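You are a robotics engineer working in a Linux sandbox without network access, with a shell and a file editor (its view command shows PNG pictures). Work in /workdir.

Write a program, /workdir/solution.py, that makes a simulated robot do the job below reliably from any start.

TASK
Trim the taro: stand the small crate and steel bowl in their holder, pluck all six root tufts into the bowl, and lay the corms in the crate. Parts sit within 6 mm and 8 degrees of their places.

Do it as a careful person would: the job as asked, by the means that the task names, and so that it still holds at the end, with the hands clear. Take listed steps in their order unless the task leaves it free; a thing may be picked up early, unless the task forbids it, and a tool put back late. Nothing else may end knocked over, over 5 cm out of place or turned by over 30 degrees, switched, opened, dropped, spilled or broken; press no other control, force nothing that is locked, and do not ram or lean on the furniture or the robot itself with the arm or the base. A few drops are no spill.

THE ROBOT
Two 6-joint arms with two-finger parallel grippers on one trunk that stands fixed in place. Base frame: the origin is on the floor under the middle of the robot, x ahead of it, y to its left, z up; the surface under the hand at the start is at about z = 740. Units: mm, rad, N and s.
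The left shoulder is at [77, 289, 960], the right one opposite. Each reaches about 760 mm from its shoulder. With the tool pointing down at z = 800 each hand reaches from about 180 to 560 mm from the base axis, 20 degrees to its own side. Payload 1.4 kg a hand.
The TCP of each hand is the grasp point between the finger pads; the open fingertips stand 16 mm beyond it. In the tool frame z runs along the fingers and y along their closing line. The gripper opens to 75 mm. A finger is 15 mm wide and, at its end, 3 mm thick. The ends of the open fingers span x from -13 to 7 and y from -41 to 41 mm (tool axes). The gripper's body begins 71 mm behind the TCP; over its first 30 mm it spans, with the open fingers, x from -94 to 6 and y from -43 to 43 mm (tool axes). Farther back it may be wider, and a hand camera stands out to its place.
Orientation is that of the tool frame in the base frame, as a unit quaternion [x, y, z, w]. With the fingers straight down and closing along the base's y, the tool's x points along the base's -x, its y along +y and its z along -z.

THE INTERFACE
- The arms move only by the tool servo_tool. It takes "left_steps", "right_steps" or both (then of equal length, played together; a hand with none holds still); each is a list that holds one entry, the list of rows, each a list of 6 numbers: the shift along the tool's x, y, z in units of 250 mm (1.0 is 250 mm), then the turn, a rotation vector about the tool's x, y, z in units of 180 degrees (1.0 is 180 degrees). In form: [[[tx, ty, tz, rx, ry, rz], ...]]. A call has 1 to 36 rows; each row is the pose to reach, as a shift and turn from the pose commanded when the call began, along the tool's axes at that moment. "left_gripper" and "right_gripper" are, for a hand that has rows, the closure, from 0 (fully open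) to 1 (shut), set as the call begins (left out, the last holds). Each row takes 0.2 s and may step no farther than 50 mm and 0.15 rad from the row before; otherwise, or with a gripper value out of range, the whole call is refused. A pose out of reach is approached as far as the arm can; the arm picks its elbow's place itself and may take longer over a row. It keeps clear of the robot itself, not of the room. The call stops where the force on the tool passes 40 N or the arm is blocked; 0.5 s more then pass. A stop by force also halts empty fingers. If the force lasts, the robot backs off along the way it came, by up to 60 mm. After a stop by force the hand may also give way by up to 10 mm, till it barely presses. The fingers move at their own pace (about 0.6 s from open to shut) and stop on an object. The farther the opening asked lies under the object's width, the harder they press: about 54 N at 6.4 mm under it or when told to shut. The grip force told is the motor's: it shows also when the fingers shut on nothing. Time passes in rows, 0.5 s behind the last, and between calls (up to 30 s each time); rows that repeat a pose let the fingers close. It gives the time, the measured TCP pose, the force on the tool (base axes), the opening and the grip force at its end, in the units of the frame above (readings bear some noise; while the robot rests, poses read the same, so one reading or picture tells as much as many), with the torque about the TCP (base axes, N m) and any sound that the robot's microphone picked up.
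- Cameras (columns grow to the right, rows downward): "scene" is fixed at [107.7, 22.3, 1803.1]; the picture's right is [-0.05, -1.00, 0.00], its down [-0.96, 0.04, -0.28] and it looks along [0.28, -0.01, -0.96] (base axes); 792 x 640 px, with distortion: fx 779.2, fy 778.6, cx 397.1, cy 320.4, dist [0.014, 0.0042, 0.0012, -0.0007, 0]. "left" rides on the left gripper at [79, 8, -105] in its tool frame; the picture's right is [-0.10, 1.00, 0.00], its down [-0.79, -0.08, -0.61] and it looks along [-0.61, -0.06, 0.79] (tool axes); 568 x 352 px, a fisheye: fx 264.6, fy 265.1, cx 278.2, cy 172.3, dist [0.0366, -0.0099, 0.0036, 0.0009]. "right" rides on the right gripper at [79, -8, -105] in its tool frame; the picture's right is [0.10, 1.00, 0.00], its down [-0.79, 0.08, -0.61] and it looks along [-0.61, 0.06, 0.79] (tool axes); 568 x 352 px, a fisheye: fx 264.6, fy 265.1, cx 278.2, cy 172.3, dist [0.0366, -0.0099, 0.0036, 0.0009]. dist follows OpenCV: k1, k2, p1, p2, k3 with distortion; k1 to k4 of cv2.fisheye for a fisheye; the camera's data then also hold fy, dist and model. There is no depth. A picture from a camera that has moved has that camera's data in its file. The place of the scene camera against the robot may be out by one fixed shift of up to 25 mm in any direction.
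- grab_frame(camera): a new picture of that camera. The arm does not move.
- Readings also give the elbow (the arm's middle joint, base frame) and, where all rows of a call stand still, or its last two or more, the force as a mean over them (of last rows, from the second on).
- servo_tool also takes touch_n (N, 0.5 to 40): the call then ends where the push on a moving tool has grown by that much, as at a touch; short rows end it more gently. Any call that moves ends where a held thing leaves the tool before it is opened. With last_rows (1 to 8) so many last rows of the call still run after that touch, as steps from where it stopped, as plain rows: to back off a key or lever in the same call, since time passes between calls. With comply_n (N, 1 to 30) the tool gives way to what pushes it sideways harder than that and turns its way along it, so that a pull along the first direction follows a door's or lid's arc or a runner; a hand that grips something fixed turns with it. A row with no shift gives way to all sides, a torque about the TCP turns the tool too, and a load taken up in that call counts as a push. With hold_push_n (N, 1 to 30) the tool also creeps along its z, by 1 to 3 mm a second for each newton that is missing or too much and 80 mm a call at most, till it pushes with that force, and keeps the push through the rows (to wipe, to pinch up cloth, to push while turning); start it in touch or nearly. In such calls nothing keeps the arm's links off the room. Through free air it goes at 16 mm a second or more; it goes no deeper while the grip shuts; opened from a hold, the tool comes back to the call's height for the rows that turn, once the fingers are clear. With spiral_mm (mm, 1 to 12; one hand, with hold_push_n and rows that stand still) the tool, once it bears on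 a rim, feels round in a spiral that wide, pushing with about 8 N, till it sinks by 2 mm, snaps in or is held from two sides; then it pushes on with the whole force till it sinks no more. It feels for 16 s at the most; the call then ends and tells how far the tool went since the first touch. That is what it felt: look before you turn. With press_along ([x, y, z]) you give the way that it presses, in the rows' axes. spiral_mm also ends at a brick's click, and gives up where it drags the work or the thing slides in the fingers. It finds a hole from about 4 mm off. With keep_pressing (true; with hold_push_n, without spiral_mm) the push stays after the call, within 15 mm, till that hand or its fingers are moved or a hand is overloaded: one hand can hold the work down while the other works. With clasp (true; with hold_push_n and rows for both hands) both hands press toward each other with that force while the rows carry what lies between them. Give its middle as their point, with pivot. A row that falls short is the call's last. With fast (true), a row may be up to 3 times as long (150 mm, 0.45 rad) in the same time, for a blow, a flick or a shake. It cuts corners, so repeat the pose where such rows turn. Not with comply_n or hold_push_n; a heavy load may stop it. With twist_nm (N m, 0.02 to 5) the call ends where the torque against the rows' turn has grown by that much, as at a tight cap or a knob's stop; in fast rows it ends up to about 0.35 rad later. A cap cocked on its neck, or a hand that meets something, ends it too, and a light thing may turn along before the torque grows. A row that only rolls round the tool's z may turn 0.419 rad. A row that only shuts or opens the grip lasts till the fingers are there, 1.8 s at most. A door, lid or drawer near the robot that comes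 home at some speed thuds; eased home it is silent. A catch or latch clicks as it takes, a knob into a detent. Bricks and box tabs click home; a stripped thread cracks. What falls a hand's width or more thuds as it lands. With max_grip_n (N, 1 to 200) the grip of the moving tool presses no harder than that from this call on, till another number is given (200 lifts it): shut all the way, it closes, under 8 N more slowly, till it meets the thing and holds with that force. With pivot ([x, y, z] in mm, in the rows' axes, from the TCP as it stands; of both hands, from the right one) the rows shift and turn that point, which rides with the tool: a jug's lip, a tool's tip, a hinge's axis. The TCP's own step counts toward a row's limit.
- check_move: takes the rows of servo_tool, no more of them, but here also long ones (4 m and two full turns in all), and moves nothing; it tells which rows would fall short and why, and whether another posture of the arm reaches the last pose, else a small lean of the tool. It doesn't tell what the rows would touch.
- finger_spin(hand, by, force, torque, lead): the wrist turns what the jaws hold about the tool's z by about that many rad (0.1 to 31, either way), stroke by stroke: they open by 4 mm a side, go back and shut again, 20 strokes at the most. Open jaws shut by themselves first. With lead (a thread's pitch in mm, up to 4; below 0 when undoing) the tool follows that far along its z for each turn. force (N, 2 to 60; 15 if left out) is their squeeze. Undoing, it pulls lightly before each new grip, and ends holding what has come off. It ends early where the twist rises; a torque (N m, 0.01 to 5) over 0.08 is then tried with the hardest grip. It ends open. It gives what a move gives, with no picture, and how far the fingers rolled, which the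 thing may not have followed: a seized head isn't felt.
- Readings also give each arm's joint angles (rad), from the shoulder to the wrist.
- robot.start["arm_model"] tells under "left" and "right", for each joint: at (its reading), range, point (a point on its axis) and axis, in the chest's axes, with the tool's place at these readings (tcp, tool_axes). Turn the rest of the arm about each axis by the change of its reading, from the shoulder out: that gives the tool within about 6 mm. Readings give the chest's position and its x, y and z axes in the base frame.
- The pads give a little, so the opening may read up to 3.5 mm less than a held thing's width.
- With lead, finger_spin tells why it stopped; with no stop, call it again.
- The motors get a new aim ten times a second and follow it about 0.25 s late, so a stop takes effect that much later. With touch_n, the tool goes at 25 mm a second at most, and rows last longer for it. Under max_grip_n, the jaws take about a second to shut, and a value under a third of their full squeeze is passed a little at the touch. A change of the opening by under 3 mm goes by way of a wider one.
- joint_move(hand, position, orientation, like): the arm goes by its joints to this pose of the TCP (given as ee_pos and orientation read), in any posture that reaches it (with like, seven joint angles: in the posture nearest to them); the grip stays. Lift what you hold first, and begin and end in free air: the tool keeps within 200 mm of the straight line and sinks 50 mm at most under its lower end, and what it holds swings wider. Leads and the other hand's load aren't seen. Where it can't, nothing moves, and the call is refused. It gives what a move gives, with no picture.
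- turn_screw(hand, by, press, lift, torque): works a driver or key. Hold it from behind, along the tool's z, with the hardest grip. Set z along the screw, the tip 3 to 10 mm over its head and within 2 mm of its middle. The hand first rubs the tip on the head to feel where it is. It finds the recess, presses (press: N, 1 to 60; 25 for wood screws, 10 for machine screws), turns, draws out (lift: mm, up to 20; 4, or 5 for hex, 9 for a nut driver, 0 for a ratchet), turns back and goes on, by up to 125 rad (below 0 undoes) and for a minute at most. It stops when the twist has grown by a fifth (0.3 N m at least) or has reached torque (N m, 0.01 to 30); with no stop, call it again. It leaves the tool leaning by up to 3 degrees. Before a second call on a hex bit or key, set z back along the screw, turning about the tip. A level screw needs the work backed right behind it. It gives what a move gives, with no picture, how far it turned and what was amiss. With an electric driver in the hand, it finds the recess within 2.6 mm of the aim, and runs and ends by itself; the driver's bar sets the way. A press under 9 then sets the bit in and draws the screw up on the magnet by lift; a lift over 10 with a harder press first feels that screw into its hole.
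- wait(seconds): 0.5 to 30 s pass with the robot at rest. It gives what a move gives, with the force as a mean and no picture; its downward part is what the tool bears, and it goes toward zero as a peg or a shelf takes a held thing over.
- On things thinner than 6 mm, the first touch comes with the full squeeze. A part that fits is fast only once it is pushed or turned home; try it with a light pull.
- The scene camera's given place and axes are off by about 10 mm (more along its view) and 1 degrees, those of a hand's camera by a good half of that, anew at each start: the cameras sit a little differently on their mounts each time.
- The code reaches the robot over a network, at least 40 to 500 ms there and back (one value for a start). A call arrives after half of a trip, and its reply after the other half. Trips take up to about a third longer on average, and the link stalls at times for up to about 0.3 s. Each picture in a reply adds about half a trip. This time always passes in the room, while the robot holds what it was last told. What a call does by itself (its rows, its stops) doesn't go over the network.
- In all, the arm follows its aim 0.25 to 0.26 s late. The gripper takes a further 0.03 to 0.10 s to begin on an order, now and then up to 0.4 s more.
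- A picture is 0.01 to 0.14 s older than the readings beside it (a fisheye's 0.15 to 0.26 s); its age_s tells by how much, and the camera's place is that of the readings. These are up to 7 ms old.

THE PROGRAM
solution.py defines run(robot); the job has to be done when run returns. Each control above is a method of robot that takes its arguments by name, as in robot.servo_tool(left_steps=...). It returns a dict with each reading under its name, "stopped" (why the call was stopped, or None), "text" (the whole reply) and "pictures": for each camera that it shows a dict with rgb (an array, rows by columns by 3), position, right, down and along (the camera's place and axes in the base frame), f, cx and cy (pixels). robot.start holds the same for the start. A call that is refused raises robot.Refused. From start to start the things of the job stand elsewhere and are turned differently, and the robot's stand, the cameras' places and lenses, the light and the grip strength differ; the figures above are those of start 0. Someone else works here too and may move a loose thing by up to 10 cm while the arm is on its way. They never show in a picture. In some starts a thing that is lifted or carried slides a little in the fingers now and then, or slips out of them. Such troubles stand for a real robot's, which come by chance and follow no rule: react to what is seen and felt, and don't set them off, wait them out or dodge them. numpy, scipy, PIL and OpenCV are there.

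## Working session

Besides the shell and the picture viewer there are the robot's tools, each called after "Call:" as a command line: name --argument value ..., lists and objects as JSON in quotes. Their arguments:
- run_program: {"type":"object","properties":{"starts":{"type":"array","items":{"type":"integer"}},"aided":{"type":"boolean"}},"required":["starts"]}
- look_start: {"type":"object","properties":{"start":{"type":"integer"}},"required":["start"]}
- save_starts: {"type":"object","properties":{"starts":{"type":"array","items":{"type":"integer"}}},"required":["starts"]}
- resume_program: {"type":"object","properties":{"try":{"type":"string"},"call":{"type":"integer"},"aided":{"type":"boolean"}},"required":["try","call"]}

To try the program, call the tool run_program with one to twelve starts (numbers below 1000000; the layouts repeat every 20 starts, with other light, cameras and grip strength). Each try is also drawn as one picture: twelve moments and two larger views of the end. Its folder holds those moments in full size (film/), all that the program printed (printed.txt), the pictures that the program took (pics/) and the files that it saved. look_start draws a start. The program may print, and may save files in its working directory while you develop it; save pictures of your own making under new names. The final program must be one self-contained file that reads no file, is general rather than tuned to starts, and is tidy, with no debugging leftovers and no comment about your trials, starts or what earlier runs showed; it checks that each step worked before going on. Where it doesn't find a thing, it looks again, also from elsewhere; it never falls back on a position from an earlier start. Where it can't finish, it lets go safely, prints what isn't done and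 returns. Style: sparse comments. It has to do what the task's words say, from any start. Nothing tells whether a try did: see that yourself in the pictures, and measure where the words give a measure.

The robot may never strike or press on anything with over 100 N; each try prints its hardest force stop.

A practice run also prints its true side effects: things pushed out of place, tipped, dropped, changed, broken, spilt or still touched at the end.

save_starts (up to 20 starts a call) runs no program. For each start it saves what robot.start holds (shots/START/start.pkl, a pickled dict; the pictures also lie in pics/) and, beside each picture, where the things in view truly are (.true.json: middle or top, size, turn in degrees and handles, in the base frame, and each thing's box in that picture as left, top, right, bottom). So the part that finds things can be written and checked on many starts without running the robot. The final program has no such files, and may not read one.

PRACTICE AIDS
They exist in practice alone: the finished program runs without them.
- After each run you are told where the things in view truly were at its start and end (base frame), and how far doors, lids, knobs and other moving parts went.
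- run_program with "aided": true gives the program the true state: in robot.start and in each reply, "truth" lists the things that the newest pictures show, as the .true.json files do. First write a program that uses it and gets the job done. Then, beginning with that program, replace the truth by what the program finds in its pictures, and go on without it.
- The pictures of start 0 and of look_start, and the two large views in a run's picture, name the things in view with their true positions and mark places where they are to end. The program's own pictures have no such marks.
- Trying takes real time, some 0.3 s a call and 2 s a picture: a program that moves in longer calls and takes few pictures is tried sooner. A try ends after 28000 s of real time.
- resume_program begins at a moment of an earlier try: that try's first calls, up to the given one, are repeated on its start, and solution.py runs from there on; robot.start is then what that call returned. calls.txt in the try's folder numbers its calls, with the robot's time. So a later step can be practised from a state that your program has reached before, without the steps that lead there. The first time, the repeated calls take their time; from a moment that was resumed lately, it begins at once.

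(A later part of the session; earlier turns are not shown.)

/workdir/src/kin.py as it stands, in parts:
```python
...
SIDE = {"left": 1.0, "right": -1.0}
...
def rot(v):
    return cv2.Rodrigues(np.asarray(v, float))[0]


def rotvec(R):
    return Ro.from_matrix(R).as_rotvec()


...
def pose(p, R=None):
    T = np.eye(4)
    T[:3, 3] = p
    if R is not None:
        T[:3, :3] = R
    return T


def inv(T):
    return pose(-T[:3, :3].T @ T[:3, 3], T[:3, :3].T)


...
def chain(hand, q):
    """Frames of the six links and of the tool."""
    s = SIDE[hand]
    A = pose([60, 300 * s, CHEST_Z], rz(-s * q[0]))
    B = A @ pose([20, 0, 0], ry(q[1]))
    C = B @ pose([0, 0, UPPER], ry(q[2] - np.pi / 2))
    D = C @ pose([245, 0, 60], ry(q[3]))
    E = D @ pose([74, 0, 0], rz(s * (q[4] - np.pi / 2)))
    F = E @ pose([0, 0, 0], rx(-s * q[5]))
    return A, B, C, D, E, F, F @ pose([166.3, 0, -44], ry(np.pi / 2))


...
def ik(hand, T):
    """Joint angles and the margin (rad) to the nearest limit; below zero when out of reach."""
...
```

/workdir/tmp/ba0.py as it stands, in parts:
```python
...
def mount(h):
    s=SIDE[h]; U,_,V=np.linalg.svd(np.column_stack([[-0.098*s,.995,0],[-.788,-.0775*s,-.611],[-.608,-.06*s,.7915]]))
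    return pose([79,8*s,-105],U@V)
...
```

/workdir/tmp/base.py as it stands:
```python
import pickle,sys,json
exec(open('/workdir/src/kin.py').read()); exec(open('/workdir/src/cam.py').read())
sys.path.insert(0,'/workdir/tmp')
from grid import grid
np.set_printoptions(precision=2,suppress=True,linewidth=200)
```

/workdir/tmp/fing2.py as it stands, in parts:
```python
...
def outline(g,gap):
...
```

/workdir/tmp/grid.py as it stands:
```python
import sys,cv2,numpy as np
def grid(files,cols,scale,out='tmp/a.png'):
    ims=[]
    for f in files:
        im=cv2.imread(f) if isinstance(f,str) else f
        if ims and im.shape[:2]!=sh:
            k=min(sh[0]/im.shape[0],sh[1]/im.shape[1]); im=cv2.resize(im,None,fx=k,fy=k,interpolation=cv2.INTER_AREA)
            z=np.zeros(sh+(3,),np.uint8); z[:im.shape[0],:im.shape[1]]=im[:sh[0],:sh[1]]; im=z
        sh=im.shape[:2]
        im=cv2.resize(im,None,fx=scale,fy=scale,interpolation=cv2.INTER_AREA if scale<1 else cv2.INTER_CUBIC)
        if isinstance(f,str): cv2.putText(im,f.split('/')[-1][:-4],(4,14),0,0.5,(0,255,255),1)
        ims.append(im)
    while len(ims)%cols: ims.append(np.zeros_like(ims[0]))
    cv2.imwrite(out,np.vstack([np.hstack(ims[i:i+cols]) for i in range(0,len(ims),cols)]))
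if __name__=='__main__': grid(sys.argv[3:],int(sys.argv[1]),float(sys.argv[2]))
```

```bash
cd /workdir
cat > tmp/t.py <<'E'
exec(open('tmp/base.py').read())
import re,glob
R={0:[],1:[]}
for f in glob.glob('runs/004*/printed.txt'):
    cur=[]
    for l in open(f):
        m=re.match(r'\s+trial (\d) it (\d) left \[([^\]]*)\]',l)
        if m:
            cur.append(np.linalg.norm(np.array(m[3].split(),float)))
            if m[2]=='2': R[int(m[1])%2].append(cur); cur=[]
for k in R: print(k,np.array(R[k]).T.round(1), np.median(R[k],0))
for run in sorted(glob.glob('runs/004*')):
    log=pickle.load(open(run+'/log.pkl','rb'))
    for h in SIDE:
        prev=None; P=[[] for j in range(6)]; M=[[] for j in range(6)]
        for tag,cmd,rep in log:
            if 'time' not in rep: continue
            qc=ik(h,cmd[h])[0]; qm=ik(h,pose(rep[h+'_ee_pos'],Ro.from_quat(rep[h+'_orientation']).as_matrix()))[0]
            if prev is not None:
                for j in range(6):
                    if qm[j]-prev[j]>.05: P[j].append(1000*(qc-qm)[j])
                    if qm[j]-prev[j]<-.05: M[j].append(1000*(qc-qm)[j])
            prev=qm
        print(run[-7:],h,' '.join('%d±%d/%d±%d'%(np.median(p),np.std(p),np.median(m),np.std(m)) for p,m in zip(P,M)))
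E
python3 tmp/t.py; grep -n -v 'None' runs/004_start16/printed.txt | grep -v trial | head
```

```text
0 [[61.7 75.1  1.1  5.3  1.8  1.3  1.8  0.8 44.2 63.1  3.7  1.6]
 [69.4 97.   1.   2.7  1.1  1.4  2.4  1.2 63.4 82.1  1.4  1.2]
 [60.3 81.4  1.   2.8  1.1  1.3  0.8  1.9 73.4 96.9  2.   1.7]] [2.77 1.91 1.96]
1 [[69.  81.7  4.   4.2  1.7  0.8  0.9  1.  50.8 54.2  1.9  0.7]
 [91.3 96.   5.5  0.6  1.6  0.9  0.8  0.8 81.8 68.6  0.7  0.8]
 [64.2 84.4  1.7  0.4  1.2  0.6  0.8  0.7 35.3 85.5  3.1  1.3]] [2.95 1.24 1.49]
start13 left 5±0/-3±1 13±4/-3±11 6±11/-12±6 8±3/-8±4 6±3/-7±2 8±2/-4±3
start13 right 5±1/-3±2 11±3/-6±10 7±8/-10±5 6±3/-7±8 7±2/-5±2 6±2/-6±2
start16 left 67±129/48±239 -89±418/60±229 -591±672/-121±768 879±562/519±529 138±134/134±231 1058±328/960±581
start16 right 3±1/-3±1 13±12/-13±9 8±8/-14±10 7±6/-5±7 7±3/-8±2 8±3/-8±2
_start4 left 3±16/-4±86 96±125/203±155 -299±257/-28±212 16±105/34±141 7±2/-4±23 6±62/-11±108
_start4 right 2±2/-5±2 12±6/-9±10 3±9/-16±11 8±8/-4±10 8±2/-9±3 7±3/-7±2
1:H [570.  30. 740.]
```

```bash
cd /workdir; cat > tmp/t.py <<'E'
exec(open('tmp/base.py').read())
for run in ['runs/004_start16','runs/004_start4']:
    log=pickle.load(open(run+'/log.pkl','rb')); n=0; prev=None
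    for tag,cmd,rep in log:
        if 'time' not in rep: continue
        h='left'
        e=np.linalg.norm(cmd[h][:3,3]-rep[h+'_ee_pos'])
        extra=[l for l in rep['text'].split('\n') if not l.startswith(('left_','right_','time','chest','left joints','right joints','truth'))]
        if e>12 or extra:
            n+=1
            if n<=2:
                print(run,rep['time'],round(e),extra,[k for k in rep if not k.startswith(('left_','right_','time','chest','left joints','right joints','truth'))],ik(h,prev)[0],ik(h,cmd[h])[0],rep[h+'_joint angles'],prev[:3,3],cmd[h][:3,3],rep[h+'_ee_pos'])
                D=inv(prev)@cmd[h]; print([round(ik(h,prev@pose(D[:3,3]*s,rot(rotvec(D[:3,:3])*s)))[1],2).item() for s in np.linspace(0,1,11)])
        prev=cmd[h]
E
python3 tmp/t.py | cut -c1-900
```

```text
runs/004_start16 18.5 85 ['left hand out of reach, approached as far as the arm can: row 10 (row 10: joint 4 at its end (1 is at the shoulder); short by 6.0 mm and 0.07 rad)'] ['stopped', 'text', 'left hand out of reach, approached as far as the arm can', 'pictures'] [ 0.45  0.45  1.67  0.82  1.59 -1.39] [0.39 0.73 0.96 1.22 1.1  1.21] [0.424, 0.941, 0.0, 0.6, 1.532, 1.346, -0.143] [455.02 160.01 887.  ] [458.03  13.79 986.54] [456.9, 86.8, 942.6]
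[0.67, 0.55, 0.39, 0.23, 0.09, -0.05, -0.19, -0.18, 0.01, 0.16, 0.31]
runs/004_start16 22.7 231 [] ['stopped', 'text', 'pictures'] [0.39 0.73 0.96 1.22 1.1  1.21] [ 0.91  0.53  1.09  1.19  1.68 -0.17] [0.349, -0.101, 0.0, 2.33, 0.471, 1.309, -1.998] [458.03  13.79 986.54] [348.64 -30.5  998.79] [383.2, 178.1, 906.9]
[0.31, 0.25, 0.19, 0.15, 0.13, 0.13, 0.15, 0.18, 0.23, 0.28, 0.34]
runs/004_start4 55.0 51 ["left hand out of reach, approached as far as the arm can: row 5 (row 5: the arm can't take that pose from this posture; short by 18.0 mm and 0.052 rad)"] ['stopped', 'text', 'left hand out of reach, approached as far as the arm can', 'pictures'] [0.96 0.64 0.95 1.14 1.78 0.71] [ 0.69  1.26  0.24  1.47  1.57 -0.  ] [0.752, 1.145, 0.0, 0.312, 1.436, 1.606, 0.187] [346.41 -99.87 990.43] [470. -40. 880.] [433.8, -53.1, 912.7]
[0.32, 0.3, 0.27, 0.24, 0.19, 0.14, 0.08, 0.01, -0.07, -0.15, -0.24]
runs/004_start4 55.8 50 [] ['stopped', 'text', 'pictures'] [ 0.69  1.26  0.24  1.47  1.57 -0.  ] [0.7  1.28 0.24 1.44 1.57 0.01] [0.759, 1.164, 0.0, 0.311, 1.407, 1.607, 0.188] [470. -40. 880.] [469.03 -47.5  868.54] [436.2, -59.6, 903.9]
[-0.24, -0.24, -0.24, -0.24, -0.24, -0.24, -0.24, -0.24, -0.24, -0.24, -0.24]
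```

```bash
cd /workdir
mkdir -p src_old; mv src/* src_old/; sed -i 's#/workdir/src/#/workdir/src_old/#g' tmp/base.py
cat > src/1_kin.py <<'E'
"""Trim the taro.

The arms calibrate themselves on the holder, seat the crate and the bowl in it,
pluck each tuft hand against hand, and then lay the corms in the crate.
Units are mm, rad and N; poses are 4x4 matrices.
"""
import itertools
from functools import cached_property

import cv2
import numpy as np
from scipy.optimize import least_squares
from scipy.spatial.distance import cdist
from scipy.spatial.transform import Rotation

# Sizes of the things of the job; places on the holder count from its middle.
TABLE_Z = 740.0
PLATE = np.array([196.0, 410.0, 3.0])
RIM_HEIGHT = 13.0
FRAME_AT, RING_AT = np.array([0.0, 80.0, 3.0]), np.array([0.0, -125.0, 3.0])
CRATE, CRATE_WALL = np.array([160.0, 220.0, 75.0]), 7.0
BOWL_FOOT, BOWL_RIM, BOWL_HEIGHT = 50.0, 70.0, 63.0
CARD_WIDTH, CARD_SLANT, CARD_LEAN = 420.0, 305.0, 0.515
CORM_LONG, CORM_SHORT, TUFT_RADIUS, TUFT_OUT = 29.0, 22.0, 12.5, 33.0
CORM_COUNT = 6

SIDE = {"left": 1.0, "right": -1.0}
OTHER = {"left": "right", "right": "left"}
OPEN = 75.0
Q_LOW = np.array([-2.583, -1.536, 0.31, -1.536, 0.035, -2.059])
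Q_HIGH = np.array([3.019, 2.059, 3.054, 1.536, 3.107, 2.059])
UPPER_ARM, FOREARM, FOREARM_BEND = 264.0, np.hypot(245.0, 60.0), np.arctan2(60.0, 245.0)
UP = np.array([0.0, 0.0, 1.0])
DOWN = np.diag([-1.0, 1.0, -1.0])


class Setback(Exception):
    """A step did not work out; the job looks again and goes on from what it sees."""


# ---------------------------------------------------------------- geometry

def norm(v):
    return np.linalg.norm(v, axis=-1)


def unit(v):
    v = np.asarray(v, float)
    return v / np.maximum(norm(v), 1e-12)[..., None]


def turn(axis, angle):
    angle = np.asarray(angle, float)
    i, j = (axis + 1) % 3, (axis + 2) % 3
    T = np.zeros(angle.shape + (4, 4))
    T[..., axis, axis] = T[..., 3, 3] = 1
    T[..., i, i] = T[..., j, j] = np.cos(angle)
    T[..., j, i], T[..., i, j] = np.sin(angle), -np.sin(angle)
    return T


def rx(angle):
    return turn(0, angle)


def ry(angle):
    return turn(1, angle)


def rz(angle):
    return turn(2, angle)


def shift(x, y=None, z=None):
    p = np.asarray(x, float) if y is None else np.stack(np.broadcast_arrays(x, y, z), -1)
    T = np.tile(np.eye(4), p.shape[:-1] + (1, 1))
    T[..., :3, 3] = p
    return T


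def pose(p, R):
    T = shift(p)
    T[..., :3, :3] = R
    return T


def inv(T):
    R = np.swapaxes(T[..., :3, :3], -1, -2)
    return pose(-(R @ T[..., :3, 3:])[..., 0], R)


def apply(T, P):
    P = np.asarray(P, float)
    moved = P @ np.swapaxes(T[..., :3, :3], -1, -2)
    return moved + (T[..., :3, 3] if P.ndim == 1 else T[..., None, :3, 3])


def twist(x):
    return pose(x[:3], cv2.Rodrigues(np.asarray(x[3:6], float))[0])


def untwist(T):
    return np.concatenate([T[..., :3, 3], Rotation.from_matrix(T[..., :3, :3]).as_rotvec()], -1)


def heading(T):
    return np.arctan2(T[..., 1, 0], T[..., 0, 0])


def lean(T):
    return np.arccos(np.minimum(np.abs(T[..., 2, 2]), 1))


def wrap(angle, period=2 * np.pi):
    return (angle + period / 2) % period - period / 2


def combos(*axes):
    return [a.ravel() for a in np.meshgrid(*axes, indexing="ij")]


def line(A, B, count=12):
    d = untwist(inv(A) @ B)
    return np.array([A @ twist(d * s) for s in np.linspace(0, 1, count)])


def pointing(p, azimuth, tilt=0.0, roll=0.0):
    """Tool pose at p, the fingers tilted from straight down toward an azimuth."""
    return shift(p) @ rz(azimuth) @ ry(-np.asarray(tilt)) @ pose(np.zeros(3), DOWN) @ rz(roll)


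# ---------------------------------------------------------------- arms

def shoulder(hand):
    return np.array([60.0, 300.0 * SIDE[hand], 960.0])


def bearing(hand, p):
    d = np.asarray(p, float) - shoulder(hand)
    return np.arctan2(d[..., 1], d[..., 0])


def chain(hand, q):
    """Frames of the six links and of the tool."""
    s = SIDE[hand]
    q = np.moveaxis(np.asarray(q, float), -1, 0)
    steps = [shift(shoulder(hand)) @ rz(-s * q[0]), shift(20, 0, 0) @ ry(q[1]),
             shift(0, 0, UPPER_ARM) @ ry(q[2] - np.pi / 2), shift(245, 0, 60) @ ry(q[3]),
             shift(74, 0, 0) @ rz(s * (q[4] - np.pi / 2)), rx(-s * q[5]),
             shift(166.3, 0, -44) @ ry(np.pi / 2)]
    return list(itertools.accumulate(steps, np.matmul))


def fk(hand, q):
    return chain(hand, q)[-1]


def ik(hand, T):
    """Joint angles and the room left to the nearest limit, which is negative out of reach."""
    s = SIDE[hand]
    W = apply(T, [-44, 0, -166.3]) - shoulder(hand)
    azimuth = np.arctan2(W[..., 1], W[..., 0])
    A = rz(-azimuth) @ T
    pitch = np.arctan2(-A[..., 2, 2], A[..., 0, 2])
    swing = np.arcsin(np.clip(A[..., 1, 2], -1, 1))
    sin, cos = np.sin(pitch), np.cos(pitch)
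    roll = np.arctan2(sin * A[..., 0, 1] + cos * A[..., 2, 1], -sin * A[..., 0, 0] - cos * A[..., 2, 0])
    r, h = np.hypot(W[..., 0], W[..., 1]) - 20 - 74 * cos, W[..., 2] + 74 * sin
    k = (r * r + h * h - UPPER_ARM ** 2 - FOREARM ** 2) / (2 * UPPER_ARM * FOREARM)
    bend = np.arccos(np.clip(k, -1, 1))
    q1 = np.arctan2(r, h) - np.arctan2(FOREARM * np.sin(bend), UPPER_ARM + FOREARM * np.cos(bend))
    q2 = bend + FOREARM_BEND
    q = np.stack([-s * azimuth, q1, q2, pitch - q1 - q2 + np.pi / 2, np.pi / 2 + s * swing, -s * roll], -1)
    room = np.minimum(q - Q_LOW, Q_HIGH - q) * [1, 1, 0.35, 1, 0.5, 1]
    return q, np.minimum(room.min(-1), (r - 60) / 300)


def gravity_torque(hand, q):
    s, F = SIDE[hand], chain(hand, q)
    masses = [(1, [0, 0, 130], 1.2), (2, [130, 0, 50], 1.0), (3, [60, 0, 20], 0.45),
              (4, [30, 0, 0], 0.4), (5, [80, 0, 0], 0.6)]
    axes = [[0, 0, -s], [0, 1, 0], [0, 1, 0], [0, 1, 0], [0, 0, s], [-s, 0, 0]]
    torque = np.zeros(6)
    for j, axis in enumerate(axes):
        ax, ay, _ = F[j][:3, :3] @ axis
        for link, at, mass in masses[max(j - 1, 0):]:
            dx, dy, _ = apply(F[link], at) - F[j][:3, 3]
            torque[j] += 9.81e-3 * mass * (dx * ay - dy * ax)
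    return torque


def finger_edges(z):
    """At depths z along a finger: its front x, its back x and its thickness."""
    z = -np.asarray(z, float)
    return (np.interp(z, [-8, 0, 20], [7.4, 8.2, 8.9]),
            np.interp(z, [-14, -5, 10, 25, 45, 56], [-7.5, -15.3, -28.7, -42.2, -57.8, -90]),
            np.interp(z, [-15, -8, 0, 10, 20, 32, 44, 56], [2.7, 3.7, 4.6, 6.5, 9.4, 14.3, 19.3, 22]))


def finger_points(gap, depths=(16, 10, 3, -5, -13, -22, -32, -43, -51, -58, -68)):
    points = []
    for z, front, back, thick in zip(depths, *finger_edges(depths)):
        for u in np.linspace(0, 1, 2 + int((front - back) / 16)):
            for y in (gap / 2, gap / 2 + thick * (1 - 0.4 * u * (z > -50))):
                points.append([front + u * (back - front), y, z])
    points = np.array(points)
    return np.array([points, points * [1, -1, 1]])


def gripper_spheres(hand, gap):
    """The gripper with its camera as rows of x, y, z and radius, in the tool frame."""
    fingers = finger_points(gap).reshape(-1, 3)
    y = 8 * SIDE[hand]
    body = [[a, b, -82, 12] for a in np.linspace(-83, -5, 5) for b in np.linspace(-32, 32, 4)]
    motor = [[-44, 0, z, 32] for z in (-105, -135, -165)]
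    camera = [[x, y, -123, 7] for x in range(-8, 80, 12)] + [[92, y, -122, 20]]
    return np.vstack([np.c_[fingers, np.zeros(len(fingers))], body, motor, camera])


LINKS = [(1, [0, 0, 0, 52]), (1, [0, 0, 70, 42]), (1, [0, 0, 135, 42]), (1, [0, 0, 200, 42]),
         (2, [0, 0, 0, 55]), (2, [35, 0, 60, 48]), (2, [90, 0, 60, 38]), (2, [140, 0, 60, 38]),
         (2, [190, 0, 60, 38]), (3, [0, 0, 0, 44]), (3, [35, 0, 45, 42]), (3, [74, 0, 55, 42]),
         (4, [0, 0, 0, 40])]


def arm_spheres(hand, q, tool):
    """Centres and radii of the spheres of an arm that carries the spheres `tool`."""
    F = chain(hand, q)
    links = np.stack([apply(F[i], s[:3]) for i, s in LINKS], -2)
    return np.concatenate([links, apply(F[-1], tool[:, :3])], -2), np.r_[[s[3] for _, s in LINKS], tool[:, 3]]
E
cat > src/2_view.py <<'E'


# ---------------------------------------------------------------- pictures

def nominal_mount(hand):
    s = SIDE[hand]
    right, along = unit([-0.098 * s, 0.995, 0.0]), unit([-0.608, -0.06 * s, 0.7915])
    down = unit(np.cross(along, right))
    return pose([79, 8 * s, -105], np.column_stack([np.cross(down, along), down, along]))


def sample(image, uv):
    flat = np.asarray(uv, np.float32).reshape(-1, 2)
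    padded = np.pad(flat, ((0, -len(flat) % 512 + 512), (0, 0))).reshape(-1, 512, 2)
    return cv2.remap(image, padded, None, cv2.INTER_LINEAR).ravel()[:len(flat)].reshape(uv.shape[:-1])


def blur(image, sigma):
    return cv2.GaussianBlur(np.asarray(image, np.float32), (0, 0), sigma)


class View:
    """A picture of a hand's fisheye camera; T is the camera's pose."""

    def __init__(self, picture, hand, posture, gap):
        self.hand, self.posture, self.gap = hand, posture, gap
        self.rgb = np.ascontiguousarray(picture["rgb"])
        self.f = np.array([picture["f"], picture.get("fy", picture["f"])], float)
        self.c = np.array([picture["cx"], picture["cy"]], float)
        self.k = np.asarray(picture["dist"], float)
        self.T = np.eye(4)
        red, green, blue = cv2.split(blur(self.rgb, 0.7))
        self.blue, self.grey, self.chroma = blue, (red + green + blue) / 3, blue - red
        self.blueness = self.chroma / (blue + red + 20)
        self.brown = ((self.blueness < -0.17) & (red > 1.12 * green)).astype(np.float32)
        self.clear = np.ones_like(self.grey)

    def pixels(self, P):
        r = np.hypot(P[..., 0], P[..., 1]) + 1e-9
        t = np.arctan2(r, P[..., 2])
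        s, k = np.minimum(t * t, 2.0), self.k
        t = t * (1 + s * (k[0] + s * (k[1] + s * (k[2] + s * k[3]))))
        return P[..., :2] * (t / r)[..., None] * self.f + self.c

    def project(self, P):
        return self.pixels((np.asarray(P, float) - self.eye) @ self.T[:3, :3])

    def rays(self, uv):
        want = (np.asarray(uv, float) - self.c) / self.f
        m = want
        for _ in range(5):
            t = norm(m)[..., None] + 1e-9
            d = np.concatenate([m * np.sin(t) / t, np.cos(t)], -1)
            m = m + want - (self.pixels(d) - self.c) / self.f
        return d @ self.T[:3, :3].T

    def on_plane(self, uv, z):
        d = self.rays(uv)
        return self.eye + d * ((z - self.eye[2]) / np.minimum(d[..., 2], -1e-3))[..., None]

    @property
    def eye(self):
        return self.T[:3, 3]

    def scale(self, p):
        """Pixels per millimetre at a point."""
        return self.f[0] / norm(np.asarray(p) - self.eye)

    def shows(self, p, radius):
        """Share of a ball that the picture shows."""
        a = np.linspace(0, 2 * np.pi, 12, endpoint=False)
        ring = np.c_[np.cos(a), np.sin(a)] * radius * self.scale(p)
        return sample(self.clear, self.project(p) + np.vstack([ring, ring / 2])).mean()

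    def mask_robot(self, mount, centres, radii):
        """Marks the lens's rim, the own gripper and the given spheres as hidden."""
        rows, columns = np.indices(self.grey.shape)
        clear = (np.hypot(columns - self.c[0], rows - self.c[1]) < 1.08 * self.f[0]).astype(np.uint8)
        body = np.column_stack(combos([-94, 8], np.linspace(-45, 45, 7), [-66, -110]))
        carriage = np.column_stack(combos([-60, 8], np.linspace(-1, 1, 7) * (self.gap / 2 + 24), [-55, -70]))
        slices = [f for z in ((16, 3), (3, -13), (-13, -32), (-32, -45, -58)) for f in finger_points(self.gap, z)]
        for part in slices + [body, carriage]:
            uv = self.pixels(apply(inv(mount), part)).round().astype(np.int32)
            cv2.fillConvexPoly(clear, cv2.convexHull(uv), 0)
        for uv, r, d in zip(self.project(centres), radii + 5, norm(centres - self.eye)):
            if d > r and np.abs(uv).max() < 900:
                cv2.circle(clear, (int(uv[0]), int(uv[1])), int(1.1 * self.f[0] * np.arcsin(r / d)), 0, -1)
        self.clear = cv2.erode(clear, np.ones((5, 5), np.uint8)).astype(np.float32)


def steel_on_table(view, side):
    inner = (side(view.blueness, -2) + side(view.blueness, -3)) / 2
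    outer = (side(view.blueness, 2) + side(view.blueness, 3)) / 2
    fits = (np.abs(inner + 0.025) < 0.145) & (outer - inner > 0.15) & (outer > 0.12) & (side(view.grey, -3) > 70)
    return view.chroma, 8, fits & (side(view.clear, -3) * side(view.clear, 3) > 0.99)


def finger_on_light(view, side):
    inner, outer = side(view.blue, -2), side(view.blue, 3)
    return view.blue, 15, (inner < 115) & (outer > 115) & (outer - inner > 50)


def find_edges(view, uv, normals, reach, kind):
    """Searches along normals for edges of a kind; gives their offsets in pixels and where it found one."""
    steps = np.arange(-reach - 4, reach + 5)
    at = uv[:, None] + steps[None, :, None] * normals[:, None]
    profiles = {}

    def side(image, offset):
        if id(image) not in profiles:
            profiles[id(image)] = sample(image, at)
        return profiles[id(image)][:, 4 + offset:len(steps) - 4 + offset]

    signal, least, fits = kind(view, side)
    slope = {o: side(signal, o + 1) - side(signal, o - 1) for o in range(-2, 3)}
    peak = fits & (slope[0] >= slope[-1]) & (slope[0] >= slope[1])
    score = np.where(peak, slope[0] * (1 - 0.3 * np.abs(steps[4:-4]) / reach), 0)
    rows, best = np.arange(len(uv)), score.argmax(1)
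    weights = np.maximum([slope[o][rows, best] for o in slope], 0) + 1e-6
    return steps[best + 4] + np.arange(-2, 3) @ weights / weights.sum(0), score[rows, best] > least


def match_outline(view, T, outline, reach, kind):
    """Model points (placed by T in the camera's frame) that have an edge near, with those edges."""
    P, along, outward = outline
    uv = view.pixels(apply(T, P))
    normals = unit(view.pixels(apply(T, P + along)) - uv)[:, ::-1] * [-1, 1]
    normals *= np.sign(((view.pixels(apply(T, P + outward)) - uv) * normals).sum(1))[:, None]
    offsets, found = find_edges(view, uv, normals, reach, kind)
    return P[found], (uv + offsets[:, None] * normals)[found], normals[found], (sample(view.clear, uv) > 0.5).sum()


def fit_outline(views, place, outline, kind, cov, reaches):
    """Fits x (a small shift and turn, and the edges' bias in pixels) to the edges in some views.

    place(view, x) is the model's pose in the camera's frame, outline(view, T) its edge points.
    Gives x, the share of the outline that lies on edges, and the weighted equations [J | r].
    """
    x, prior = np.zeros(7), np.linalg.inv(cov)
    nudges = np.diag([0.1, 0.1, 0.1, 1e-3, 1e-3, 1e-3, 0.1])
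    for reach in reaches:
        matches = [match_outline(v, place(v, x), outline(v, place(v, x)), reach, kind) for v in views]

        def misfit(x):
            return np.concatenate([((v.pixels(apply(place(v, x), P)) - edges) * normals).sum(1) + x[6]
                                   for v, (P, edges, normals, _) in zip(views, matches)])

        for tolerance in np.array([1.0, 0.7, 0.5, 0.5]) * max(reach / 3, 0.8):
            r = misfit(x)
            J = np.column_stack([(misfit(x + d) - r) / d.max() for d in nudges])
            w = 1 / (1 + (r / tolerance) ** 2) / (2.5 * tolerance)
            A = J * w[:, None]
            x = x - np.linalg.solve(A.T @ A + prior, A.T @ (r * w) + prior @ x)
    r = misfit(x)
    return x, (np.abs(r) < 1.5).sum() / max(sum(m[3] for m in matches), 30), np.c_[A, r * w]


def spread(shift_mm, turn_rad, bias=0.4):
    return np.diag(np.r_[np.broadcast_to(shift_mm, 3), np.broadcast_to(turn_rad, 3), bias] ** 2)


def segment(a, b, outward, spacing=5.0):
    a, b = np.asarray(a, float), np.asarray(b, float)
    P = np.linspace(a, b, int(norm(b - a) / spacing) + 2)[1:-1]
    return np.array([P, np.tile(unit(b - a), (len(P), 1)), np.tile(outward, (len(P), 1))])


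def box_outline(size, eye):
    """Silhouette of a box that stands on its origin."""
    middle, parts = UP * size[2] / 2, [np.zeros((3, 0, 3))]
    for i, j, k in ((0, 1, 2), (1, 2, 0), (2, 0, 1)):
        for a, b in itertools.product(np.outer([-1, 1], np.eye(3)[i]), np.outer([-1, 1], np.eye(3)[j])):
            edge, half = middle + (a + b) * size / 2, np.eye(3)[k] * size / 2
            if ((eye - edge) @ a) * ((eye - edge) @ b) < 0:
                parts.append(segment(edge - half, edge + half, unit(a + b)))
    return np.concatenate(parts, 1)


def finger_outline(view, _):
    parts = []
    for s in (-1, 1):
        z = np.arange(13, -43, -3.0)
        front, back, thick = finger_edges(z)
        draft = np.interp(-z, [-5, 10, 25, 45], [0, 0.7, 1.65, 2.25])
        for P, outward in ((np.c_[front, s * (view.gap / 2 + thick), z], s), (np.c_[back, s * (view.gap / 2 + draft), z], -s)):
            if outward == s or view.gap > 20:
                parts.append([P, unit(np.gradient(P, axis=0)), np.tile([0, outward, 0], (len(P), 1))])
        parts.append(np.tile(np.array([[7.5, s * (view.gap / 2 + 0.8), 16], [0, 1, 0], [1, 0, 0]])[:, None], (1, 3, 1)))
    return np.concatenate(parts, 1)


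class Plan:
    """Maps of the table, seen from above and merged over several views."""
    CELL = 5.0

    def __init__(self, views):
        self.views = views
        self.x, self.y = np.meshgrid(np.arange(130, 1000, self.CELL), np.arange(-850, 850, self.CELL), indexing="ij")

    def layer(self, z, feature):
        """Mean of a feature on the plane at height z; zero where no view shows it."""
        P = np.dstack([self.x, self.y, np.full_like(self.x, z)])
        total, weight = 0.0, 0.05
        for view in self.views:
            uv = view.project(P)
            w = sample(view.clear, uv) * ((view.eye[2] - z) / norm(P - view.eye)).clip(0, 1)
            total, weight = total + w * sample(np.asarray(feature(view), np.float32), uv), weight + w
        return (total / weight).astype(np.float32)

    def score(self, layer, points, yaw):
        """Mean of a layer over a pattern of points, for each place of the pattern."""
        cells = (apply(rz(yaw), points)[:, :2] / self.CELL).round().astype(int)
        r = np.abs(cells).max()
        kernel = np.zeros((2 * r + 1, 2 * r + 1), np.float32)
        np.add.at(kernel, tuple((cells + r).T), 1 / len(cells))
        return cv2.filter2D(layer, -1, kernel, borderType=cv2.BORDER_CONSTANT)

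    def best(self, terms, yaws, allowed=True):
        """Pose on the table with the highest mean score over terms of (layer, points)."""
        found = []
        for yaw in yaws:
            score = np.where(allowed, sum(self.score(*term, yaw) for term in terms) / len(terms), -1)
            cell = np.unravel_index(score.argmax(), score.shape)
            found.append((score[cell], shift(self.x[cell], self.y[cell], TABLE_Z) @ rz(yaw)))
        return max(found, key=lambda f: f[0])


def rectangle(size, grow=0.0, z=0.0):
    a, b = size[0] / 2 + grow, size[1] / 2 + grow
    corners = [[a, b, z], [-a, b, z], [-a, -b, z], [a, -b, z]]
    return np.vstack([np.linspace(p, q, int(norm(np.subtract(q, p)) / 7), endpoint=False)
                      for p, q in zip(corners, corners[1:] + corners[:1])])


def circle(radius, z=0.0, count=48):
    a = np.linspace(0, 2 * np.pi, count, endpoint=False)
    return np.c_[radius * np.cos(a), radius * np.sin(a), np.full(count, z)]


def is_table(view):
    return (view.blueness > 0.13) & (view.blue > 60)


def is_steel(view):
    return (np.abs(view.blueness + 0.02) < 0.14) & (view.grey > 60)


def signed(mask):
    return 2.0 * mask - 1


# ---------------------------------------------------------------- calibration

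class Calibration:
    """Learns from views of the holder where it stands and how each arm differs from its readings.

    An arm's terms: its base's pose, joint offsets, camera mount, backlash, sag and edge bias.
    """
    MEAN = np.r_[np.zeros(18), -0.0028, np.full(5, -0.0008), 0, 0.001, 0.001, 0.009, 0.012, 0, 0]
    SIGMA = np.r_[[10] * 3, [0.02] * 3, [0.05] * 6, [2.5] * 3, [0.006] * 3, [0.0007] * 6,
                  0.001, 0.001, 0.003, 0.005, 0.005, 0.005, 0.4]
    TERMS = {"left": slice(3, 34), "right": slice(34, 65)}
    NOISE = spread(0.7, 0.0018, 0.1)

    def __init__(self):
        self.mean = np.r_[np.zeros(3), self.MEAN, self.MEAN]
        self.sigma = np.r_[30, 30, 0.1, self.SIGMA, self.SIGMA]
        self.x, self.cov = self.mean.copy(), np.diag(self.sigma ** 2)
        self.mount = {hand: nominal_mount(hand) for hand in SIDE}
        self.holder_guess, self.table_edge, self.sightings = None, None, []

    def holder(self, x=None):
        x = self.x if x is None else x
        return self.holder_guess @ shift(x[0], x[1], 0) @ rz(x[2])

    def camera(self, hand, posture, x=None):
        p = (self.x if x is None else x)[self.TERMS[hand]]
        q, push, torque = posture
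        base = shift(shoulder(hand)) @ twist(p[:6]) @ shift(-shoulder(hand))
        return base @ fk(hand, q + p[6:12] + p[18:24] * push + p[24:30] * torque) @ self.mount[hand] @ twist(p[12:18])

    def tool(self, hand, posture):
        return self.camera(hand, posture) @ inv(self.mount[hand])

    def offset(self, hand, q, push=0.0):
        """What the joints must read beyond q for the tool to truly stand at fk(q)."""
        offset, torque = np.zeros(6), gravity_torque(hand, q)
        T = goal = fk(hand, q)
        for _ in range(4):
            T = T @ inv(self.tool(hand, (ik(hand, T)[0], push, torque))) @ goal
            offset = ik(hand, T)[0] - q
        return offset

    def fit_fingers(self, hand, views):
        nominal = nominal_mount(hand)
        x, share, _ = fit_outline(views, lambda v, x: inv(nominal @ twist(x)), finger_outline, finger_on_light,
                                  spread([3, 3, 7], 0.009, 0.3), (22, 14, 8, 5, 3, 3))
        self.mount[hand] = nominal @ twist(x)
        return share

    def find_holder(self, views):
        plan = Plan(views)
        steel = plan.layer(TABLE_Z, lambda v: 1.0 * is_steel(v) - is_table(v))
        inside = np.vstack([rectangle(PLATE, -g) for g in (20, 40, 60)])
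        score, T = plan.best([(steel, inside), (-steel, rectangle(PLATE, 20))], np.radians(np.arange(-30, 31, 3)))
        if score > 0.4:
            self.holder_guess = T
        return score > 0.4

    def landmarks(self, _, T):
        parts = [box_outline(PLATE, inv(T)[:3, 3])]
        if self.table_edge is not None:
            parts.append(segment(*self.table_edge, [1.0, 0, 0], 12.0))
        return np.concatenate(parts, 1)

    def find_table_edge(self, views):
        """Adds the table's near edge, where its steel trim meets the top, to the landmarks."""
        points = []
        for view in views:
            T = inv(view.T) @ self.holder()
            for x in range(-340, -170, 40):
                edges = match_outline(view, T, segment([x, -500, 0], [x, 500, 0], [1.0, 0, 0], 20), 25, steel_on_table)[1]
                points.append(apply(inv(self.holder()), view.on_plane(edges, TABLE_Z)))
        x, y, _ = np.vstack(points).T
        near = np.abs(x - np.median(x)) < 10
        if near.sum() > 100:
            a, b = least_squares(lambda p: p[0] + p[1] * y[near] - x[near], [np.median(x), 0], loss="cauchy", f_scale=0.5).x
            self.table_edge = [a - 550 * b, -550, 0], [a + 550 * b, 550, 0]

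    def deviation(self, hand, posture, seen, x):
        T = inv(seen) @ inv(self.holder(x)) @ self.camera(hand, posture, x)
        return np.r_[untwist(T), x[self.TERMS[hand]][-1]]

    def linearise(self, hand, posture, seen):
        at, J = self.deviation(hand, posture, seen, self.x), np.zeros((7, len(self.x)))
        for i in [0, 1, 2, *range(len(self.x))[self.TERMS[hand]]]:
            step = np.eye(len(self.x))[i] * 1e-4
            J[:, i] = (self.deviation(hand, posture, seen, self.x + step) - at) / 1e-4
        return J, at - J @ self.x

    def locate(self, view, learn=True):
        """Sets the view's pose from its posture and the landmarks in it."""
        hand = view.hand
        guess = inv(self.holder()) @ self.camera(hand, view.posture)
        J, _ = self.linearise(hand, view.posture, guess)
        cov = J @ self.cov @ J.T + self.NOISE * 2
        blur_px = np.sqrt(np.trace(cov[3:6, 3:6])) * view.f[0] + np.sqrt(np.trace(cov[:3, :3]))
        reaches = [r for r in (36, 24, 14, 8) if r < 2.5 * blur_px] + [5, 3, 3]
        x, share, equations = fit_outline([view], lambda v, x: inv(guess @ twist(x)), self.landmarks,
                                          steel_on_table, cov, reaches)
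        view.T = self.holder() @ guess @ twist(x)
        if learn and len(equations) > 40:
            R = np.linalg.qr(equations, mode="r")[:7]
            A, c = R[:, :7], R[:, 7] - R[:, 6] * x[6]
            white = np.linalg.inv(np.linalg.cholesky(np.eye(7) + A @ self.NOISE @ A.T))
            self.sightings.append({"at": (hand, view.posture, guess @ twist(x)), "A": white @ A, "c": white @ c})
            self.solve()
        return share

    def solve(self):
        for _ in range(3):
            H = np.diag(self.sigma ** -2.0)
            g = H @ self.mean
            for s in self.sightings:
                if "J" not in s or len(self.sightings) <= 16:
                    J, at = self.linearise(*s["at"])
                    s["J"], s["r"] = s["A"] @ J, s["A"] @ at + s["c"]
                misfit = ((s["J"] @ self.x + s["r"]) ** 2).sum()
                w = 1 / (1 + misfit / 40) if s.setdefault("rounds", 0) else 1.0
                s["rounds"] += 1
                H, g = H + w * s["J"].T @ s["J"], g - w * s["J"].T @ s["r"]
            self.cov = np.linalg.inv(H)
            self.x = self.cov @ g

    def pin_holder(self):
        self.mean[:3], self.sigma[:3] = self.x[:3], [0.01, 0.01, 1e-4]
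E
cat > tmp/dev.py <<'E'
import pickle,sys,json,glob,time
for f in sorted(glob.glob('/workdir/src/[1-8]_*.py')): exec(compile(open(f).read(),f,'exec'))
sys.path.insert(0,'/workdir/tmp')
from grid import grid
np.set_printoptions(precision=2,suppress=True,linewidth=200)
def reading(rep,h): return pose(rep[h+'_ee_pos'],Rotation.from_quat(rep[h+'_orientation']).as_matrix())
def old_views(run):
    out=[]
    for tag,cmd,rep in pickle.load(open(run+'/log.pkl','rb')):
        if 'time' in rep: last=rep; lc=cmd
        if tag.startswith('look') and tag.split()[1] in SIDE:
            h=tag.split()[1]; q=ik(h,reading(last,h))[0]
            v=View(rep['pictures'][h],h,(q,np.tanh((ik(h,lc[h])[0]-q)/.002),gravity_torque(h,q)),last[h+'_finger_gap'])
            v.other=arm_spheres(OTHER[h],ik(OTHER[h],reading(last,OTHER[h]))[0],gripper_spheres(OTHER[h],75)); v.truth=rep['truth']
            out.append(v)
    return out
E
cat > tmp/t.py <<'E'
exec(open('tmp/dev.py').read())
ims=[]; allv={}
for run,Ht in [('runs/003_start1',[570,-70]),('runs/004_start4',[620,-120]),('runs/004_start13',[520,-70]),('runs/004_start16',[570,30])]:
    V=old_views(run); cal=Calibration(); t=time.time()
    V=[v for p in zip([v for v in V if v.hand=='left'],[v for v in V if v.hand=='right']) for v in p]
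    for h in SIDE: print(cal.fit_fingers(h,[v for v in V if v.hand==h][:6]).round(2),untwist(inv(nominal_mount(h))@cal.mount[h]),end=' ')
    for v in V: v.T=cal.camera(v.hand,v.posture); v.mask_robot(cal.mount[v.hand],*v.other)
    print(cal.find_holder(V[:4]),cal.holder_guess[:2,3],np.degrees(heading(cal.holder_guess)),time.time()-t)
    for i,v in enumerate(V):
        T0=cal.camera(v.hand,v.posture); sh=cal.locate(v); d=untwist(inv(T0)@v.T)
        if i>=12: print('(%.2f %.1f %.2f %.1f)'%(sh,norm(d[:3]),np.degrees(norm(d[3:])),norm(apply(v.T,[0,0,140])-apply(T0,[0,0,140]))),end=' ')
        if i==11:
            for w in V[:12]: cal.locate(w,False)
            cal.find_table_edge(V[:12]); cal.pin_holder(); print(cal.table_edge,cal.holder()[:2,3]-Ht,np.degrees(heading(cal.holder())),time.time()-t)
    print(); print([round(((s['J']@cal.x+s['r'])**2).sum()) for s in cal.sightings])
    for v in V: cal.locate(v,False); v.T=shift(*Ht,740)@inv(cal.holder())@v.T
    allv[run]=V
    for v in V[4:7]: ims.append((v.rgb[:,:,::-1]*(0.5+.5*v.clear[...,None])+(1-v.clear[...,None])*[0,0,60]).astype(np.uint8))
grid(ims[:6],3,.8)
pickle.dump({r:[{k:getattr(v,k) for k in('rgb','f','c','k','T','clear','hand','gap','truth')} for v in V] for r,V in allv.items()},open('tmp/views.pkl','wb'))
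E
python3 tmp/t.py
```

```text
0.69 [-1.67 -2.55  2.31  0.   -0.    0.01] 0.77 [ 4.78 -2.35  8.    0.    0.    0.  ] True [550. -55.] 3.0000000000000004 1.1208136081695557
([np.float64(-264.0810658043651), -550, 0], [np.float64(-261.4098697678335), 550, 0]) [ 0.22 -6.46] -0.18298886613845008 8.372481346130371
(0.98 1.8 0.22 1.2) (0.84 1.9 0.17 1.6) (0.91 0.4 0.19 0.7) (0.77 0.5 0.10 0.5) (0.99 0.5 0.12 0.5) (0.97 1.5 0.16 1.2) 
[2, 0, 0, 0, 0, 0, 3, 2, 3, 1, 2, 1, 0, 1, 1, 2, 1, 0]
0.53 [-2.14  0.34  2.79 -0.01  0.01  0.  ] 0.74 [  1.97  -5.16 -10.94   0.01  -0.01   0.  ] True [ 605. -120.] -6.000000000000001 1.2564349174499512
([np.float64(-263.2911592079896), -550, 0], [np.float64(-264.1846792466565), 550, 0]) [ 1.81 -6.3 ] -0.27100061688089605 9.322609901428223
(0.84 1.8 0.19 1.8) (0.78 1.6 0.31 1.3) (0.93 1.5 0.11 1.6) (0.75 1.1 0.10 1.3) (0.95 1.3 0.12 1.2) (0.81 0.9 0.21 1.1) (0.92 0.6 0.10 0.7) (0.93 0.6 0.03 0.6) (0.95 0.7 0.05 0.7) (0.93 0.6 0.19 1.0) (0.84 0.7 0.11 0.9) (0.93 0.8 0.04 0.7) (0.97 0.5 0.12 0.8) (0.89 0.5 0.07 0.6) (0.92 0.5 0.07 0.5) (0.97 0.3 0.10 0.4) (0.88 0.5 0.09 0.7) (0.75 0.9 0.12 1.0) (0.86 0.2 0.04 0.3) (0.94 0.8 0.17 1.1) 
[1, 1, 1, 3, 1, 2, 1, 1, 3, 1, 1, 0, 1, 1, 1, 1, 1, 2, 0, 0, 1, 2, 0, 1, 1, 0, 1, 1, 1, 1, 0, 2]
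0.7 [ 4.91 -0.83  7.02 -0.    0.    0.01] 0.68 [ 0.71  0.08 -4.59  0.   -0.01 -0.  ] True [525. -90.] 0.0 0.7986609935760498
([np.float64(-263.36452464890584), -550, 0], [np.float64(-263.2329238052053), 550, 0]) [-7.99 -1.53] 0.24361294219438803 5.03805947303772
(0.91 2.8 0.41 2.6) (0.91 0.6 0.11 0.8) (0.89 1.1 0.22 1.6) (0.73 0.8 0.17 1.0) (0.99 0.5 0.16 0.5) (0.79 0.5 0.07 0.6) (0.69 1.2 0.11 1.4) (0.91 1.1 0.22 0.9) (0.90 0.4 0.13 0.5) (0.92 0.7 0.06 0.7) (0.85 0.6 0.06 0.6) (0.80 1.4 0.19 1.8) (0.90 0.3 0.12 0.6) (0.81 0.3 0.07 0.4) (0.92 0.7 0.07 0.8) (0.88 0.6 0.07 0.7) (0.88 0.4 0.12 0.6) (0.78 0.3 0.08 0.4) (0.96 1.2 0.05 1.1) (0.89 0.6 0.07 0.6) 
[2, 2, 0, 1, 1, 0, 1, 0, 1, 0, 1, 1, 0, 1, 1, 2, 1, 0, 1, 0, 0, 1, 1, 1, 1, 1, 1, 0, 1, 1, 2, 1]
0.57 [-1.31 -2.32  9.23 -0.    0.01  0.  ] 0.65 [-1.77 -3.45  2.71  0.01 -0.01  0.  ] True [540.  35.] 3.0000000000000004 0.6795122623443604
([np.float64(-264.20148649425187), -550, 0], [np.float64(-259.46907713481414), 550, 0]) [ 2.48 -7.95] -0.7105114910948456 5.403126239776611
(0.95 1.3 0.30 1.2) (0.80 2.4 0.09 2.3) (0.93 0.7 0.18 1.0) (0.73 1.4 0.31 1.5) (0.85 0.4 0.02 0.4) (0.96 0.6 0.09 0.7) (0.86 1.9 0.15 1.8) (0.75 1.6 0.13 1.4) (0.97 2.0 0.09 2.1) (0.88 0.9 0.07 1.1) (0.00 0.0 0.00 0.0) (0.73 0.2 0.17 0.5) (0.71 0.6 0.08 0.6) (0.72 1.0 0.05 1.0) (0.74 1.1 0.15 1.4) (0.86 0.5 0.07 0.5) (0.83 0.7 0.19 1.1) (0.79 0.5 0.08 0.6) (0.56 1.0 0.12 1.2) (0.87 1.3 0.16 1.0) 
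[1, 6, 2, 3, 0, 1, 1, 1, 1, 1, 1, 1, 2, 3, 2, 1, 1, 1, 1, 1, 2, 0, 2, 1, 1, 4, 0, 1, 0, 2, 3]
```

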